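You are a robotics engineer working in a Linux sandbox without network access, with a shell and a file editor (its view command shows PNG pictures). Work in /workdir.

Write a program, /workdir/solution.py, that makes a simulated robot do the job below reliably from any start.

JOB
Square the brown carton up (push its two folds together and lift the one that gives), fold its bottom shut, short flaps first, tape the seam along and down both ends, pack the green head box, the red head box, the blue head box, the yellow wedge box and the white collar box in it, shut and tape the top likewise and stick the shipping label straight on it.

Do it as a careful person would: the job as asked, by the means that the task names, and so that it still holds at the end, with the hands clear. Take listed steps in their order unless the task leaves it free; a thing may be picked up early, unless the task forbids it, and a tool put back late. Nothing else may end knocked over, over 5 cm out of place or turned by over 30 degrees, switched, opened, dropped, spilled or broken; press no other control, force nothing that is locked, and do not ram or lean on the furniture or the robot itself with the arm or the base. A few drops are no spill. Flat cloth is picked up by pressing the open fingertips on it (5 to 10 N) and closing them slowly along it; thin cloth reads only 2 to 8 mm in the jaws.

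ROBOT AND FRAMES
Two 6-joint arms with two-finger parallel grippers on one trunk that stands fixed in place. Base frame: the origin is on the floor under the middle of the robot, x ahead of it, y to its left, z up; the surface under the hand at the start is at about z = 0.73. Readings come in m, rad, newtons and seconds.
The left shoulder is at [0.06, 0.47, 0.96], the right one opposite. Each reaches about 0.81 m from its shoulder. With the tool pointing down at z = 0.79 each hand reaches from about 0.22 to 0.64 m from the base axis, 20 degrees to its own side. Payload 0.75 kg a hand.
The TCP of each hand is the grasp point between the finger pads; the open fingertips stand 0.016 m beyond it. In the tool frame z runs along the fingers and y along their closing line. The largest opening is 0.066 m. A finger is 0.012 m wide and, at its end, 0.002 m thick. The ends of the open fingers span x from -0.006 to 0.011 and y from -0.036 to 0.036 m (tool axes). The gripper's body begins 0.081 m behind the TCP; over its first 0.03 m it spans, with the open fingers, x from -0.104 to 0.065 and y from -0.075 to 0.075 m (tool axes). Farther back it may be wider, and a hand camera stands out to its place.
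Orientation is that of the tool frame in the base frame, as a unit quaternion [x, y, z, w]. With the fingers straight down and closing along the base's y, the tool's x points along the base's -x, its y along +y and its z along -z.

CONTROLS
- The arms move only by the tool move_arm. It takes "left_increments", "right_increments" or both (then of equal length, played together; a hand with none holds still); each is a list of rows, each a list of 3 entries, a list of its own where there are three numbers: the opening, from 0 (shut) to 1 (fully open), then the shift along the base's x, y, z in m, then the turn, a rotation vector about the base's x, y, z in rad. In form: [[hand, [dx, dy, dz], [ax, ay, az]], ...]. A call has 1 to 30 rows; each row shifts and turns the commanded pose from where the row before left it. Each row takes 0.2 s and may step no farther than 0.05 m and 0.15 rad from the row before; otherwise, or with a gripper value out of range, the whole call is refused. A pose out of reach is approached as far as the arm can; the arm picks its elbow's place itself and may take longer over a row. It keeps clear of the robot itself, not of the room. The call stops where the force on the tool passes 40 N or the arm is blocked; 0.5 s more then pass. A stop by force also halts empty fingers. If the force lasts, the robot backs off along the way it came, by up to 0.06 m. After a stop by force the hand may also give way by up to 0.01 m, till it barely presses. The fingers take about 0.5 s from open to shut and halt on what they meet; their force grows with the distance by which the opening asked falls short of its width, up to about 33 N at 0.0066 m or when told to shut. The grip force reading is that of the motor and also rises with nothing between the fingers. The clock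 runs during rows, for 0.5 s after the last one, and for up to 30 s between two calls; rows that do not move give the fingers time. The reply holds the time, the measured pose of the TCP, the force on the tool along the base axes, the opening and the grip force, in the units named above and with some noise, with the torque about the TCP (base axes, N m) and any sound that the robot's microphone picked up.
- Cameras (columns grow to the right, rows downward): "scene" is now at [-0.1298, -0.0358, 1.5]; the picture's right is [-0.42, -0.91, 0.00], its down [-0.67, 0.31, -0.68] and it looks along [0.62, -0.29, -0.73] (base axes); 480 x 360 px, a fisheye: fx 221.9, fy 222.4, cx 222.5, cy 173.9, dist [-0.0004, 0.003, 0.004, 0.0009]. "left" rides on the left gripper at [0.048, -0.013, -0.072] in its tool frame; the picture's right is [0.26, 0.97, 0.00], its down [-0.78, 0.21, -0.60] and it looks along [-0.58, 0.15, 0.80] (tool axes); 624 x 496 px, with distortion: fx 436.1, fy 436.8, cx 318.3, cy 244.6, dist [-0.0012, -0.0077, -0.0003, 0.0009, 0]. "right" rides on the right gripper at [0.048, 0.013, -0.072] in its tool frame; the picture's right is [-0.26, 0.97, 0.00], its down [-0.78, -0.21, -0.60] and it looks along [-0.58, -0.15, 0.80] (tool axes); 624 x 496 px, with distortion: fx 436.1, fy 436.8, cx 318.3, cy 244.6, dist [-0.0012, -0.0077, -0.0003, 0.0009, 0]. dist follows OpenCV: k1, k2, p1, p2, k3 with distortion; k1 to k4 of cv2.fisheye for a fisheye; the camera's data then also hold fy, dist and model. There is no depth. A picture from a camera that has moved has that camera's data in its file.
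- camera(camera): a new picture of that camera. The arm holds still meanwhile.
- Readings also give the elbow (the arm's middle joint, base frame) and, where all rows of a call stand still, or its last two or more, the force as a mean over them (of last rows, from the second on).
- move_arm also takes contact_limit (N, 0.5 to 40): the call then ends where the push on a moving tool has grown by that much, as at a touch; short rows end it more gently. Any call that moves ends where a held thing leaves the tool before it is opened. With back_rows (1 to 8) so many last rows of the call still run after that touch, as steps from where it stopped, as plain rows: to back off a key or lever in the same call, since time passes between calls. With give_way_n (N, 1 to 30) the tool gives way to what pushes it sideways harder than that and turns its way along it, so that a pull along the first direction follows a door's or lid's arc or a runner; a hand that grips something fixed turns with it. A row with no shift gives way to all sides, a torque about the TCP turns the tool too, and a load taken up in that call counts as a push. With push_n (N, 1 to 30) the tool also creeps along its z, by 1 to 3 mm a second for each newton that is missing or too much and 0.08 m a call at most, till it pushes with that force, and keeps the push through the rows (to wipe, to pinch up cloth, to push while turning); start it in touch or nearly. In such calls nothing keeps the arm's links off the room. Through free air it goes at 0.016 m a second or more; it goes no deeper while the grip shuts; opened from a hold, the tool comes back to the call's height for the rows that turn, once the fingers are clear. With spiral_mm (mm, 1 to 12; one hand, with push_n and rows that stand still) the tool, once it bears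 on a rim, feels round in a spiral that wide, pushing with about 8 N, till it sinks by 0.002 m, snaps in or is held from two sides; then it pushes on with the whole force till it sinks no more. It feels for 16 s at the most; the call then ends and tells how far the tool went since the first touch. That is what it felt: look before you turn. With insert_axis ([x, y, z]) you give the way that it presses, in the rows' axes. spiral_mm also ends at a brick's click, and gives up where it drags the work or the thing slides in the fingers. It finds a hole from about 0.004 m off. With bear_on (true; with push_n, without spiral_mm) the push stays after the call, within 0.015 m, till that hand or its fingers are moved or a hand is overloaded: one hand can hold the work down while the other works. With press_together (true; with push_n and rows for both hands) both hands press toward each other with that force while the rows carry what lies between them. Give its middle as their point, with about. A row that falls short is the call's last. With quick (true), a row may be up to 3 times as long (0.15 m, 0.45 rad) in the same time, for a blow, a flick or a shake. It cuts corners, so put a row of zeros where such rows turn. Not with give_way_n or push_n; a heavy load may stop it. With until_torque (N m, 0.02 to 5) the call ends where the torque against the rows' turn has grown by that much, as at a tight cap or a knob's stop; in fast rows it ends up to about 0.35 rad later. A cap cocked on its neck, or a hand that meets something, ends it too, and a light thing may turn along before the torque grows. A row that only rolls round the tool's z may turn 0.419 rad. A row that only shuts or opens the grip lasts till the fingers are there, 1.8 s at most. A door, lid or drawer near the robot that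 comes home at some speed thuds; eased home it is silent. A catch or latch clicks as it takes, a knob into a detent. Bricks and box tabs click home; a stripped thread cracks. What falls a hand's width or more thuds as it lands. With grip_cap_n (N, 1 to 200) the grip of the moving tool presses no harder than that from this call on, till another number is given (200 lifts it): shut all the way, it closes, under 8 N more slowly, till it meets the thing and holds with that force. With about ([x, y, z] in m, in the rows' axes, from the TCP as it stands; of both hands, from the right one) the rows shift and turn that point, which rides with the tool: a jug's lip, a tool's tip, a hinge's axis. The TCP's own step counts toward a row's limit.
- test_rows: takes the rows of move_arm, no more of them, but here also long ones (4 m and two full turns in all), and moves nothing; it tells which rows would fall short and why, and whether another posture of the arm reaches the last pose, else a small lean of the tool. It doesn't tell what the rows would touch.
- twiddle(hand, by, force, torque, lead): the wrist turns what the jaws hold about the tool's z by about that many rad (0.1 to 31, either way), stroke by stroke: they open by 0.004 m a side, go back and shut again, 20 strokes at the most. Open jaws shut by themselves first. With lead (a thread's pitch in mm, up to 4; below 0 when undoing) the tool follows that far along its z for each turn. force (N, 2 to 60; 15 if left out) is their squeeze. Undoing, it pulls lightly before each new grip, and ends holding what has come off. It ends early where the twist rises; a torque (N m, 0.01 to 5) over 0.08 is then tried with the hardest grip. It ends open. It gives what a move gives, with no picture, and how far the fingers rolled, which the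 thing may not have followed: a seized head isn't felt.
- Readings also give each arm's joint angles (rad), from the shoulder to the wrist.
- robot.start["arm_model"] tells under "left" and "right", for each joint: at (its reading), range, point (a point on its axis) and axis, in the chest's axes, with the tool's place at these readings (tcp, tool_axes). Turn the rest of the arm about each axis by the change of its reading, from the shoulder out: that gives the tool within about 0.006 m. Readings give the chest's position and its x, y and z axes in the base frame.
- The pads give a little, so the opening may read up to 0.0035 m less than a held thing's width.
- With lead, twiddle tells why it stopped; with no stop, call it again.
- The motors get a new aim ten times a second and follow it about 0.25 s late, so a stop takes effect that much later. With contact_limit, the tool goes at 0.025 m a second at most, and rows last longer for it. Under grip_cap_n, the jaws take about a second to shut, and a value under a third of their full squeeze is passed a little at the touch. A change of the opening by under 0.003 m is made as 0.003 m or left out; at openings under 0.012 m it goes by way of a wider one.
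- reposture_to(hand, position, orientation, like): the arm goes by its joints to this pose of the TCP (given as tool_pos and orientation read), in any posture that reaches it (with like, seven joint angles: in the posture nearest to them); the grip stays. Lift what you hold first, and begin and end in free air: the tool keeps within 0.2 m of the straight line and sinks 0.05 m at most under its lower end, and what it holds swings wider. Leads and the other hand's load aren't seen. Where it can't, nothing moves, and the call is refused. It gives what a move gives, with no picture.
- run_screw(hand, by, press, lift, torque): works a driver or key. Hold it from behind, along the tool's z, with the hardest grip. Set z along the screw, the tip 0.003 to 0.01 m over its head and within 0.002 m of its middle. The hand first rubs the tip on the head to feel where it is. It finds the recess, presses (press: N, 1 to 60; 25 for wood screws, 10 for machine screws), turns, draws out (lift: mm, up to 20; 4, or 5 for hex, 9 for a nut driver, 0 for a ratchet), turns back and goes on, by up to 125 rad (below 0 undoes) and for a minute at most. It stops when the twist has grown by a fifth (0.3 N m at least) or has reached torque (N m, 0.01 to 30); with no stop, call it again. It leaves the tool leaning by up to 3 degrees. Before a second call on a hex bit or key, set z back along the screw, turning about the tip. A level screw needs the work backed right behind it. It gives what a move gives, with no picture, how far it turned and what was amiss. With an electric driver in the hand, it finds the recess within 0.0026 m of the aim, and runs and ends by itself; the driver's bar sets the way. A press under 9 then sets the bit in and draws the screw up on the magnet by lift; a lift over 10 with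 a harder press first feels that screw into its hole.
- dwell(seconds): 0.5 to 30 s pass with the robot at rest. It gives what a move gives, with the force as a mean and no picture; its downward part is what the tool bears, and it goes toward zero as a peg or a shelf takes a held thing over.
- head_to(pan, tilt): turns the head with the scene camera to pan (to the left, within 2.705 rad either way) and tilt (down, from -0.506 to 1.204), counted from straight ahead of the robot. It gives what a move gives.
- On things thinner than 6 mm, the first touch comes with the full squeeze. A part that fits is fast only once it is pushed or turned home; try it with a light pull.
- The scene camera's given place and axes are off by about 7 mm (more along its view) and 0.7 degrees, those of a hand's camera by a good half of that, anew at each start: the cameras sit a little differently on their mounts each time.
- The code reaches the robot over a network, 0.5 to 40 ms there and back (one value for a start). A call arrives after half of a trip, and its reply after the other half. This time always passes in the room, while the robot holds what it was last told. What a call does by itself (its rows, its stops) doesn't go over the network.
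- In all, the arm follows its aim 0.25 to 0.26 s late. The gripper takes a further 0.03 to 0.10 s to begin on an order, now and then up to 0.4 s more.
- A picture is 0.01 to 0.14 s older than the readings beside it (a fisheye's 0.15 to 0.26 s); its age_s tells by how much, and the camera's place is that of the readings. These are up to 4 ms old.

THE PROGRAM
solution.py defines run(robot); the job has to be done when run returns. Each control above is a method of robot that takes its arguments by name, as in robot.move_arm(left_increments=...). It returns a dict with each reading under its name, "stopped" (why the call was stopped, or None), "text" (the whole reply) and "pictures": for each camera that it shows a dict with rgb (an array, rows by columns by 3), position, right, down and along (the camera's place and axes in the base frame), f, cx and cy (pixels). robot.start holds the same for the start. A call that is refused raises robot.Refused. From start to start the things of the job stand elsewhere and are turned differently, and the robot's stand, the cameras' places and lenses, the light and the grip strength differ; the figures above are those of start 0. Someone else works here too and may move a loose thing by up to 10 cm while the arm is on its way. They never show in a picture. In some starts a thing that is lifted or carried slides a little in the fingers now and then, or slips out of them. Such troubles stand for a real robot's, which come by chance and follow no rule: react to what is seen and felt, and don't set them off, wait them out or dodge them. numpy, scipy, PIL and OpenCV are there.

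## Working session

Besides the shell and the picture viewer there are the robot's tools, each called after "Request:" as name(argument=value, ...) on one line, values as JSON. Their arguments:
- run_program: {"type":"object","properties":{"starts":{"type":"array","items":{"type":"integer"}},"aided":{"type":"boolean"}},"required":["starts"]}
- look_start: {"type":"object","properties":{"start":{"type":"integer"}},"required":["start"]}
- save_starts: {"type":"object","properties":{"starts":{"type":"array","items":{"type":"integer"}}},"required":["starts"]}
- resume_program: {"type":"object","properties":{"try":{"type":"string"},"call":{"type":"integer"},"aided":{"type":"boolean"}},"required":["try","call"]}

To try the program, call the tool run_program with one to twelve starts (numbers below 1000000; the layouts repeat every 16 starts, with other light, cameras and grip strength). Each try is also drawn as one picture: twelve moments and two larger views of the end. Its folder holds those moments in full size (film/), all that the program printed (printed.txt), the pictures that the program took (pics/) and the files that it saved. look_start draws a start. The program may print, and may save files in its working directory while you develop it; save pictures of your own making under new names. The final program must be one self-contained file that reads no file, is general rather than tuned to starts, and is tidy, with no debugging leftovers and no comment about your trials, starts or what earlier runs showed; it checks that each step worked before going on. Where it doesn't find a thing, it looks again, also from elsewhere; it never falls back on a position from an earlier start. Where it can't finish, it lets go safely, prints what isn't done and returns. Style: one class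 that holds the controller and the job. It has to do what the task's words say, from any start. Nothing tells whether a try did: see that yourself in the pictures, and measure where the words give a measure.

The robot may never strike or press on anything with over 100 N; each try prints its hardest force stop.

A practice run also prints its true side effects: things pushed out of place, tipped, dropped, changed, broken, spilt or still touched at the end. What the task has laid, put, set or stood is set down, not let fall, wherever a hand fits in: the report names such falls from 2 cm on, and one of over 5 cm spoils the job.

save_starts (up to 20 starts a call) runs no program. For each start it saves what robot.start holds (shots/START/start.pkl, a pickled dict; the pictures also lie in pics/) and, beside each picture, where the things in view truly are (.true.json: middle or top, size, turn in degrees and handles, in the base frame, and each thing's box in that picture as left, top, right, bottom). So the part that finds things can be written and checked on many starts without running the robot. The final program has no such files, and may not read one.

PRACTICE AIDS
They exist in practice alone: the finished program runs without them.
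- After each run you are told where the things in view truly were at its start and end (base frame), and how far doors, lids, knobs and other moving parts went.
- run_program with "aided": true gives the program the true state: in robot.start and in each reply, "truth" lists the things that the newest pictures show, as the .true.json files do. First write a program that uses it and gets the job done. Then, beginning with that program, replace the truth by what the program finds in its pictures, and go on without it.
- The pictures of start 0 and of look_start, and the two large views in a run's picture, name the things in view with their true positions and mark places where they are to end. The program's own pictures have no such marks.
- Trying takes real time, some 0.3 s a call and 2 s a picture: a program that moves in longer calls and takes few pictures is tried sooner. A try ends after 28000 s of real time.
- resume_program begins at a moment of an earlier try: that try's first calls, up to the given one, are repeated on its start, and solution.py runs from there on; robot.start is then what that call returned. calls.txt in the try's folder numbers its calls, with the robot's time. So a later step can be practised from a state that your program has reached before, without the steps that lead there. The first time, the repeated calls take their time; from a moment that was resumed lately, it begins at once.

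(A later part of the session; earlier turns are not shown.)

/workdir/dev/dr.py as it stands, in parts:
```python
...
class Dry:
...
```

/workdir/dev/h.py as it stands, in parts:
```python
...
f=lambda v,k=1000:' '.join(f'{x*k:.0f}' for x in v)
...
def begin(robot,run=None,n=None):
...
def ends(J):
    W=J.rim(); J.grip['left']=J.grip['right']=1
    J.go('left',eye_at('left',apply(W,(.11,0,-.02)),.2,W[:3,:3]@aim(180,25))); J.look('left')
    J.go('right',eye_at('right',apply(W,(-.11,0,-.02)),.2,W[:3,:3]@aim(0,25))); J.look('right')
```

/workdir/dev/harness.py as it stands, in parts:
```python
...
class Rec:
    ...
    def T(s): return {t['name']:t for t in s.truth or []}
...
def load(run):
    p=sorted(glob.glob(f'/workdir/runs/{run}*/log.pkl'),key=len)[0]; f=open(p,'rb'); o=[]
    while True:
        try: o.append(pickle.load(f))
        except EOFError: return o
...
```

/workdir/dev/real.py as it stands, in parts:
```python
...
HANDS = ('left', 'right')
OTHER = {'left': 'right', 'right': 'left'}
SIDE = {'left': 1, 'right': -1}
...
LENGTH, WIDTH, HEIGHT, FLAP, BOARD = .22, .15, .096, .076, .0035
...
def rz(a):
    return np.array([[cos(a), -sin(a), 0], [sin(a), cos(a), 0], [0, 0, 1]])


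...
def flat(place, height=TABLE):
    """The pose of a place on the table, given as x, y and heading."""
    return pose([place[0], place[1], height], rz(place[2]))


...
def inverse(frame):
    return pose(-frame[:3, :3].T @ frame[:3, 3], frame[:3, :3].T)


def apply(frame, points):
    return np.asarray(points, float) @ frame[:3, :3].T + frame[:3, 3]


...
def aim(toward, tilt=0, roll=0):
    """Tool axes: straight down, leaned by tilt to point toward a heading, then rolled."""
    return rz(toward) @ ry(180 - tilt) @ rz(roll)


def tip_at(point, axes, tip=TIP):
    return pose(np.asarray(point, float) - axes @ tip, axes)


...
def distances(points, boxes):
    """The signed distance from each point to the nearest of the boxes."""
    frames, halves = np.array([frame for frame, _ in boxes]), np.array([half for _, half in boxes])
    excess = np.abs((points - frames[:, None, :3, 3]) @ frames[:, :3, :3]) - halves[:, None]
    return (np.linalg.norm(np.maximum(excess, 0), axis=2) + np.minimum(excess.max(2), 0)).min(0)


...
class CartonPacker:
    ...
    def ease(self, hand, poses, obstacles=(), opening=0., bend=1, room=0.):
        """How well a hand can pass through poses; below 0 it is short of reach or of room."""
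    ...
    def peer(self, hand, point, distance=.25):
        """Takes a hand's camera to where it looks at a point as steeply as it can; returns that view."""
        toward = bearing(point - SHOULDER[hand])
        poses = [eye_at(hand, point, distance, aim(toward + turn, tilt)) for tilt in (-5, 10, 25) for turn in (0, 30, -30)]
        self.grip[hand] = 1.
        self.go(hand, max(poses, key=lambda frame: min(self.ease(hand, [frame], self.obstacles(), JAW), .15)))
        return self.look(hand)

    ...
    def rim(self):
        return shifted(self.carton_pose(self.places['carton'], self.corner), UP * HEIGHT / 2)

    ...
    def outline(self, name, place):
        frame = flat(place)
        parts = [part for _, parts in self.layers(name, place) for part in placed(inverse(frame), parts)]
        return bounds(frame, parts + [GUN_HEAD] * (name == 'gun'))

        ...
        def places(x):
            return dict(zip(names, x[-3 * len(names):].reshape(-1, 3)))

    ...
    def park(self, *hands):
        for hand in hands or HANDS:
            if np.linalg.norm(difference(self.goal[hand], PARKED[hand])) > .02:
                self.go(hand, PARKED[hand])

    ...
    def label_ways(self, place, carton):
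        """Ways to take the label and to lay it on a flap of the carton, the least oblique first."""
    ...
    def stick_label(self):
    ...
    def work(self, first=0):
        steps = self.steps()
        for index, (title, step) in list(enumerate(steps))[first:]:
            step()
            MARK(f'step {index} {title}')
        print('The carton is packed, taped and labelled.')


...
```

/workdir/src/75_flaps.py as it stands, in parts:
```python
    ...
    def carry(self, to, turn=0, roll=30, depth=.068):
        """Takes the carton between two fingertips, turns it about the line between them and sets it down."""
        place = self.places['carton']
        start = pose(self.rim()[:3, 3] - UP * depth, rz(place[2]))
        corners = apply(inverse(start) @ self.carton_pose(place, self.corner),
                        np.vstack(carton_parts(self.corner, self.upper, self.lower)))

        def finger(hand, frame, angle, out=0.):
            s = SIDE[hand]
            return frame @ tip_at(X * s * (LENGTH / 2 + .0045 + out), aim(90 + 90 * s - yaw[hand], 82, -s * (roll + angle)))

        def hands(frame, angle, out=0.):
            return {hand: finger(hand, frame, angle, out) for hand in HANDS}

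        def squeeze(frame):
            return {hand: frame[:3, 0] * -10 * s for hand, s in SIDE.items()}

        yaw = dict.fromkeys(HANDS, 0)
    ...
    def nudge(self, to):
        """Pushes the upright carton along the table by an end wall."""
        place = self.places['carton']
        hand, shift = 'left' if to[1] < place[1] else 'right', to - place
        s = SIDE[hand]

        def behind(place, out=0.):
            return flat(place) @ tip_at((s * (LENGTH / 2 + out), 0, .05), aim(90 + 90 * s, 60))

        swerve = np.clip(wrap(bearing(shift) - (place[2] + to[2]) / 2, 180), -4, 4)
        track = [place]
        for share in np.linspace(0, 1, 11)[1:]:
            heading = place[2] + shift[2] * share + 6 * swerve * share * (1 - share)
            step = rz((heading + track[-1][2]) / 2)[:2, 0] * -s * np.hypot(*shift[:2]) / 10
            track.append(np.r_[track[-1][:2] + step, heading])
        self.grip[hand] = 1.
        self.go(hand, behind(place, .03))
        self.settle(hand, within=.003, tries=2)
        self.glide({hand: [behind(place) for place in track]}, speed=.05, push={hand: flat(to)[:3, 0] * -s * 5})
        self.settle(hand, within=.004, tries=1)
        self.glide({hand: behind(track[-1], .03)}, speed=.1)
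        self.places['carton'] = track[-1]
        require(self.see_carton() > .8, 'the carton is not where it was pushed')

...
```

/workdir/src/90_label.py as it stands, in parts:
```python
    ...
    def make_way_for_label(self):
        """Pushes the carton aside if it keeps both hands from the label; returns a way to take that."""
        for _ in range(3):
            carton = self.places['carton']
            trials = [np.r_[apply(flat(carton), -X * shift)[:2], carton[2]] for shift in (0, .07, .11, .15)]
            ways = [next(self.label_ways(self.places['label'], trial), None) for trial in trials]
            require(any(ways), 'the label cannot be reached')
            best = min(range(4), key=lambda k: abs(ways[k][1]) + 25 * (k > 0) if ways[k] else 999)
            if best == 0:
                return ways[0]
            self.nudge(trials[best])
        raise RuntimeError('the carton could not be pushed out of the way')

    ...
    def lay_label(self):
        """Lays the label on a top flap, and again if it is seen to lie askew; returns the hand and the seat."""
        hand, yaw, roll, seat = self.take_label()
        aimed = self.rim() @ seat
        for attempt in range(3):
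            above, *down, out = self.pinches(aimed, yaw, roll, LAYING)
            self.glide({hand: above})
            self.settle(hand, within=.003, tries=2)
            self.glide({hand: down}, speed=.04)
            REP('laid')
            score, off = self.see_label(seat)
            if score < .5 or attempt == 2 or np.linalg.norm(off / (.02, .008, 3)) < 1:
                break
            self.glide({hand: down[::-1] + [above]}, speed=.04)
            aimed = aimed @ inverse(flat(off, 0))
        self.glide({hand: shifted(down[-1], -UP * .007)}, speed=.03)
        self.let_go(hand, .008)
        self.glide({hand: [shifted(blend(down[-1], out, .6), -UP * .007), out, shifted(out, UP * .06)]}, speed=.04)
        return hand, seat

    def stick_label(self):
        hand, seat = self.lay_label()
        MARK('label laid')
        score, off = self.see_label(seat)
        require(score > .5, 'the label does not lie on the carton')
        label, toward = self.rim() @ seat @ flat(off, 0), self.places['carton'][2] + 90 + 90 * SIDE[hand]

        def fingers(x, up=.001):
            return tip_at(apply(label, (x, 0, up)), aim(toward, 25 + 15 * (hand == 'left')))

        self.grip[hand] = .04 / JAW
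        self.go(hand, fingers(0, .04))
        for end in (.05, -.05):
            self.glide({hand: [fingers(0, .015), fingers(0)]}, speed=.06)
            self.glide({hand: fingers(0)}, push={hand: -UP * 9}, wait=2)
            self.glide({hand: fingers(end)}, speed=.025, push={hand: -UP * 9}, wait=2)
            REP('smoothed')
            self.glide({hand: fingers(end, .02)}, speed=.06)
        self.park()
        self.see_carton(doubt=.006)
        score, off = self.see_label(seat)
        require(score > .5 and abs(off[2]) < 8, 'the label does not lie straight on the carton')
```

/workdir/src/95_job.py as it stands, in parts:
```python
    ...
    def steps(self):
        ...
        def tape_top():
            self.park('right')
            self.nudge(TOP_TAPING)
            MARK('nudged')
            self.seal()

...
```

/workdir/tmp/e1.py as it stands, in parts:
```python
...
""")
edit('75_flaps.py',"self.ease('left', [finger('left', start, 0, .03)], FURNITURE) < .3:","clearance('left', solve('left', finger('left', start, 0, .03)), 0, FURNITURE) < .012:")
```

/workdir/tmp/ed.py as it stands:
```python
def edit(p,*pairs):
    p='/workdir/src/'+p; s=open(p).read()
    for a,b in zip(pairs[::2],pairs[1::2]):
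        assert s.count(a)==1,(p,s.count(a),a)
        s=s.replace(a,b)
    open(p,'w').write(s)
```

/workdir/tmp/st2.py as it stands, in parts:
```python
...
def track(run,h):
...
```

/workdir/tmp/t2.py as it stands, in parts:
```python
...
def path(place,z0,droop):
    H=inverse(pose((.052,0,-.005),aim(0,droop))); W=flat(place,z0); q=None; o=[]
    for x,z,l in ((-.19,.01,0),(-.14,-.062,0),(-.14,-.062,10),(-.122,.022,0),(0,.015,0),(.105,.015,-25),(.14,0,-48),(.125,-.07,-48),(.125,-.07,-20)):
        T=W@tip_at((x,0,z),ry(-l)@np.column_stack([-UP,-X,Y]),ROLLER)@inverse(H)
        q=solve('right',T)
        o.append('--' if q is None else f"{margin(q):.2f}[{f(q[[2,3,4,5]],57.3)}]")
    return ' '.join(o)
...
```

```bash
cd /workdir; cat > tmp/lw.py <<'E'
import sys; sys.dont_write_bytecode=True; sys.path.insert(0,'/workdir/dev')
from h import *
import dr,h
os.chdir('/tmp/dry'); h.DRY=True
D=dr.Dry(); R,J,mark,rep=begin(D,'086_start1',493)
L=pickle.load(open('/workdir/tmp/layouts.pkl','rb'))
print(J.places['carton'])
for s in range(16):
    P=L[s]; J.places.update(label=P['label'],gun=P['gun']); c=J.places['carton']
    out=[]
    for sh in (0,.05,.09,.12,-.07,-.15):
        t=np.r_[apply(flat(c),-X*sh)[:2],c[2]]
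        w=next(J.label_ways(P['label'],t),None)
        out.append(f'{sh}:'+(f'{w[0][0]}{w[1]}' if w else '--'))
    print(s,P['label'].round(3),*out)
E
python3 tmp/lw.py
```

```text
[  0.31   -0.234 101.105]
0 [ 0.585 -0.045  0.   ] 0:r0 0.05:r0 0.09:r0 0.12:r0 -0.07:l-20 -0.15:l-30
1 [  0.575  -0.041 -20.   ] 0:l-10 0.05:r10 0.09:r10 0.12:r10 -0.07:l0 -0.15:l-10
2 [  0.579  -0.057 -30.   ] 0:l-10 0.05:l-10 0.09:r20 0.12:r20 -0.07:l0 -0.15:l0
3 [  0.575  -0.07  -31.   ] 0:l-10 0.05:l-10 0.09:r20 0.12:r20 -0.07:l0 -0.15:l0
4 [ 0.58  -0.177 -9.   ] 0:-- 0.05:-- 0.09:r-20 0.12:r0 -0.07:-- -0.15:--
5 [ 0.587 -0.112 20.   ] 0:-- 0.05:r-30 0.09:r-20 0.12:r0 -0.07:r40 -0.15:r20
6 [  0.619  -0.128 -39.   ] 0:r20 0.05:r20 0.09:r20 0.12:r20 -0.07:r20 -0.15:r20
7 [ 0.59  -0.064 11.   ] 0:r-20 0.05:r0 0.09:r0 0.12:r0 -0.07:l-40 -0.15:r40
8 [ 0.553 -0.187  2.   ] 0:-- 0.05:-- 0.09:r-40 0.12:r-20 -0.07:-- -0.15:r40
9 [ 0.535 -0.045  0.   ] 0:r-10 0.05:r0 0.09:r0 0.12:r0 -0.07:l-40 -0.15:--
10 [  0.571  -0.014 -36.   ] 0:l-20 0.05:r40 0.09:r40 0.12:r40 -0.07:l0 -0.15:l0
11 [ 0.585 -0.095  0.   ] 0:r-10 0.05:r0 0.09:r0 0.12:r0 -0.07:l-30 -0.15:l-40
12 [ 0.585 -0.045  0.   ] 0:r0 0.05:r0 0.09:r0 0.12:r0 -0.07:l-20 -0.15:l-30
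13 [0.585 0.005 0.   ] 0:r10 0.05:r10 0.09:r10 0.12:r10 -0.07:l0 -0.15:l-20
14 [ 0.624 -0.118  1.   ] 0:r-10 0.05:r0 0.09:r0 0.12:r0 -0.07:-- -0.15:r40
15 [ 0.618  0.074 26.   ] 0:r10 0.05:r10 0.09:r10 0.12:r10 -0.07:r10 -0.15:r10
```

```bash
cd /workdir/tmp; python3 - <<'E'
from ed import edit
edit('75_flaps.py','''        place = self.places['carton']
        hand, shift = 'left' if to[1] < place[1] else 'right', to - place
        s = SIDE[hand]

        def behind(place, out=0.):
            return flat(place) @ tip_at((s * (LENGTH / 2 + out), 0, .05), aim(90 + 90 * s, 60))

''','''        place = self.places['carton']
        shift = to - place

        def behind(place, out=0.):
            return flat(place) @ tip_at((LENGTH / 2 + out, 0, .05), aim(180, 60 if hand == 'left' else 22))

''','''Pushes the upright carton along the table by an end wall.''','''Pushes the upright carton to the right by its left end wall.''',
'''rz((heading + track[-1][2]) / 2)[:2, 0] * -s * np.hypot(*shift[:2]) / 10
            track.append(np.r_[track[-1][:2] + step, heading])
''','''rz((heading + track[-1][2]) / 2)[:2, 0] * np.hypot(*shift[:2]) / 10
            track.append(np.r_[track[-1][:2] - step, heading])
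        for hand in HANDS:
            if self.ease(hand, [behind(place) for place in track]) > .05:
                break
        self.park(OTHER[hand])
''','flat(to)[:3, 0] * -s * 5}','flat(to)[:3, 0] * -5}')
edit('95_job.py',"            self.park('right')\n            self.nudge","            self.nudge")
edit('90_label.py',"(0, .07, .11, .15)","(0, .09, .12, .14)",
'''        label, toward = self.rim() @ seat @ flat(off, 0), self.places['carton'][2] + 90 + 90 * SIDE[hand]

        def fingers(x, up=.001):
            return tip_at(apply(label, (x, 0, up)), aim(toward, 25 + 15 * (hand == 'left')))

''','''        label, hand = self.rim() @ seat @ flat(off, 0), 'right'

        def fingers(x, up=.001):
            return tip_at(apply(label, (x, 0, up)), aim(self.places['carton'][2], 10))

        self.park('left')
''',"hand, seat = self.lay_label()","seat = self.lay_label()","        return hand, seat\n","        return seat\n","returns the hand and the seat","returns its seat")
E
cd ..; ./mk.sh; for s in 1 2 4 5 8 10 15; do echo "== $s"; S=$s timeout 200 python3 dev/dr.py 2>&1 | tail -5 | cut -c1-200; done
cat >> tmp/lw.py <<'E'
E
python3 - <<'E'
import sys; sys.dont_write_bytecode=True; sys.path.insert(0,'/workdir/dev')
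from h import *
import dr,h
os.chdir('/tmp/dry'); h.DRY=True
D=dr.Dry(); R,J,mark,rep=begin(D,'086_start1',493)
L=pickle.load(open('/workdir/tmp/layouts.pkl','rb'))
for s in range(16):
    P=L[s]; c=J.places['carton']; out=[]
    for sh in (0,.09,.12,.14):
        t=np.r_[apply(flat(c),-X*sh)[:2],c[2]]
        ring=apply(flat(t),[(x,y,.03) for x in (-.11,0,.11) for y in np.linspace(-.075,.075,5)])
        out.append(round(distances(ring,[J.outline('gun',P['gun'])]).min(),3))
    print(s,P['gun'].round(2),*out)
E
```

```text
== 1
dry ok 71.2
#way left -10 90 0.034 -1.0
== 2
dry ok 71.8
#way left -10 90 0.034 -1.0
== 4
dry ok 75.4
#way right 0 -90 -0.034 1.0
== 5
dry ok 77.0
#way right 0 -90 -0.034 1.0
== 8
dry ok 76.8
#way right -10 -90 -0.034 1.0
== 10
dry ok 60.4
#way left -20 -90 -0.034 -1.0
== 15
dry ok 68.9
#way right 10 90 -0.034 1.0
0 [ 0.32 -0.58 10.  ] 0.155 0.065 0.035 0.015
1 [ 0.3  -0.53  2.  ] 0.094 0.005 -0.024 -0.028
2 [ 0.34 -0.66 22.  ] 0.206 0.118 0.088 0.069
3 [ 0.35 -0.63 -8.  ] 0.187 0.097 0.067 0.047
4 [ 0.36 -0.71 22.  ] 0.257 0.169 0.139 0.119
5 [ 0.4  -0.65 17.  ] 0.227 0.137 0.108 0.088
6 [ 0.34 -0.69  5.  ] 0.256 0.166 0.136 0.116
7 [ 0.31 -0.59 -4.  ] 0.147 0.06 0.032 0.012
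8 [ 0.34 -0.66 20.  ] 0.206 0.117 0.088 0.068
9 [ 0.27 -0.58 10.  ] 0.146 0.056 0.026 0.006
10 [  0.33  -0.56 -12.  ] 0.117 0.027 0.005 -0.01
11 [ 0.32 -0.63 10.  ] 0.204 0.114 0.084 0.064
12 [ 0.32 -0.58 10.  ] 0.155 0.065 0.035 0.015
13 [ 0.32 -0.53 10.  ] 0.106 0.016 -0.014 -0.028
14 [ 0.36 -0.73 29.  ] 0.248 0.162 0.133 0.114
15 [ 0.32 -0.54  9.  ] 0.11 0.02 -0.01 -0.028
```

```bash
cd /workdir; cat > dev/x.py <<'E'
from h import *
def run(robot):
    if robot.start['time_s']<1:
        R,J,mark,rep=begin(robot); J.work(); ends(J); return
    R,J,mark,rep=begin(robot,'086_start1',493)
    ways=J.label_ways; J.label_ways=lambda *a:(w for w in ways(*a) if w[0]=='right' and w[1]>=30)
    J.make_way_for_label=lambda:['right']
    J.stick_label(); t=R.T().get('shipping label'); print(t,t and f(apply(inverse(J.rim()),t['centre']))); J.peer('right',J.rim()[:3,3])
E
ls runs | tail -4
```

```text
085_start1
086_start1
087_start1
088_start1
```

Request:
resume_program(try="086_start1", call=493, aided=true)

```text
start 1: the program ran to its end; ended at 968 s after 38 calls; force stops 0; side effects: none; picture: runs/089_start1/film.png
truly, at the start (base frame, m): brown carton middle [0.399, -0.112, 0.732], turned -81.0 degrees; green head box middle [0.565, 0.11, 0.745], turned -137.0 degrees; brown carton inside top [0.357, -0.118, 0.808], turned -81.0 degrees; red head box middle [0.257, 0.096, 0.746], turned 177.0 degrees; blue head box middle [0.283, 0.256, 0.747], turned -116.0 degrees; yellow wedge box middle [0.432, 0.091, 0.745], turned -81.0 degrees; white collar box middle [0.49, 0.265, 0.744], turned -105.0 degrees; shipping label middle [0.575, -0.041, 0.805], turned -110.0 degrees; brown carton back wall middle [0.423, -0.26, 0.741], turned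 to 178.0 degrees (shut 90.0, open 0.0); brown carton back bottom flap middle [0.338, -0.273, 0.741], turned to 0.0 degrees (shut 90.0, open 0.0); brown carton front bottom flap middle [0.314, -0.125, 0.732], turned to 0.0 degrees (shut 90.0, open 0.0); brown carton left wall middle [0.393, -0.077, 0.738], turned to 2.0 degrees (shut 90.0, open 0.0); brown carton left bottom flap middle [0.312, -0.09, 0.738], turned to 0.0 degrees (shut 90.0, open 0.0); brown carton back top flap middle [0.508, -0.246, 0.741], turned to 0.0 degrees (shut 90.0, open 0.0); brown carton front top flap middle [0.484, -0.098, 0.732], turned to 0.0 degrees (shut 90.0, open 0.0); brown carton left top flap middle [0.475, -0.064, 0.738], turned to 0.0 degrees (shut 90.0, open 0.0)
truly, at the end (base frame, m): brown carton middle [0.386, -0.217, 0.78], turned -79.0 degrees; shipping label middle [0.342, -0.222, 0.83], turned 11.0 degrees; brown carton back top flap middle [0.273, -0.245, 0.828], turned to 90.1 degrees (shut 90.0, open 0.0); brown carton right top flap middle [0.323, -0.308, 0.82], turned to 96.6 degrees (shut 90.0, open 0.0); brown carton front top flap middle [0.348, -0.224, 0.828], turned to 90.3 degrees (shut 90.0, open 0.0); brown carton back wall middle [0.236, -0.252, 0.78], turned to 92.6 degrees (shut 90.0, open 0.0); brown carton left top flap middle [0.299, -0.162, 0.824], turned to 90.0 degrees (shut 90.0, open 0.0); brown carton right wall middle [0.331, -0.345, 0.78], turned to 87.4 degrees (shut 90.0, open 0.0); brown carton back bottom flap middle [0.273, -0.245, 0.732], turned to 90.0 degrees (shut 90.0, open 0.0); brown carton left wall middle [0.29, -0.125, 0.78], turned to 87.4 degrees (shut 90.0, open 0.0); brown carton left bottom flap middle [0.299, -0.162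, 0.735], turned to 89.7 degrees (shut 90.0, open 0.0); brown carton front bottom flap middle [0.348, -0.224, 0.732], turned to 90.0 degrees (shut 90.0, open 0.0)
truly, parts that move: brown carton back wall turns from 90 (shut) to 0 (open) degrees: 178 at the start, 92.6 to 178 on the way, 92.6 at the end; brown carton back bottom flap turns from 90 (shut) to 0 (open) degrees: 0 at the start, 0 to 90 on the way, 90 at the end; brown carton front bottom flap turns from 90 (shut) to 0 (open) degrees: 0 at the start, 0 to 90 on the way, 90 at the end; brown carton left wall turns from 90 (shut) to 0 (open) degrees: 2 at the start, 2 to 87.4 on the way, 87.4 at the end; brown carton left bottom flap turns from 90 (shut) to 0 (open) degrees: 0 at the start, 0 to 89.7 on the way, 89.7 at the end; brown carton back top flap turns from 90 (shut) to 0 (open) degrees: 0 at the start, 0 to 90.4 on the way, 90.1 at the end; brown carton front top flap turns from 90 (shut) to 0 (open) degrees: 0 at the start, 0 to 90.3 on the way, 90.3 at the end; brown carton left top flap turns from 90 (shut) to 0 (open) degrees: 0 at the start, 0 to 90.5 on the way, 90 at the end
497 refind label right True 573 -43 -20 err -2,-2,-0
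#way right 30 -90 -0.034 1.0
511 laid L(296 550 1034) e(-0 0 1) F(0 1 -1) w0 R(358 -260 841) e(-0 5 1) F(-5 2 2) w0 | true(311 -235 780 h101 c87 t0) t[90 ? 90 90] err(-0 0 0 h1) est c89 [90 90 90 90]
#label 0.9 [ 7.3 -4.1  0.1]
== label laid @515 t=935.8 real=81
#label 0.9 [ 7.  -3.6 -0.1]
521 smoothed L(296 551 1034) e(-0 1 1) F(0 -1 0) w0 R(349 -185 831) e(13 -13 2) F(0 -10 18) w40 | true(311 -234 780 h100 c87 t0) t[90 ? 90 90] err(-0 -0 0 h1) est c89 [90 90 90 90]
525 smoothed L(296 551 1034) e(-0 1 1) F(0 -0 0) w0 R(353 -259 831) e(-3 10 2) F(2 7 9) w40 | true(311 -235 780 h101 c87 t0) t[90 ? 90 90] err(-0 0 0 h1) est c89 [90 90 90 90]
528 see 0.74 true(386 -140 780 h0 c90 t0) t[? ? ? ?] err(-75 -95 0 h101) est c90 [90 90 90 90]
#label 0.88 [ 6.7  0.4 -2.1]
{'name': 'shipping label', 'centre': [0.342, -0.222, 0.83], 'size': [0.076, 0.114, 0.0], 'yaw': 11.0, 'tilt': 0, 'foot_top_z': [0.829, 0.83]} 6 -33 2
                                                                                                                                                                                                                                                                                                                                                                                                                                                                                                                                                                                                                                                                                                                                                                                                                                                                                                                                                                                                                                                                                                                                                                                                                                                                                                                                                                                                                                                                                                                                      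                      .
```

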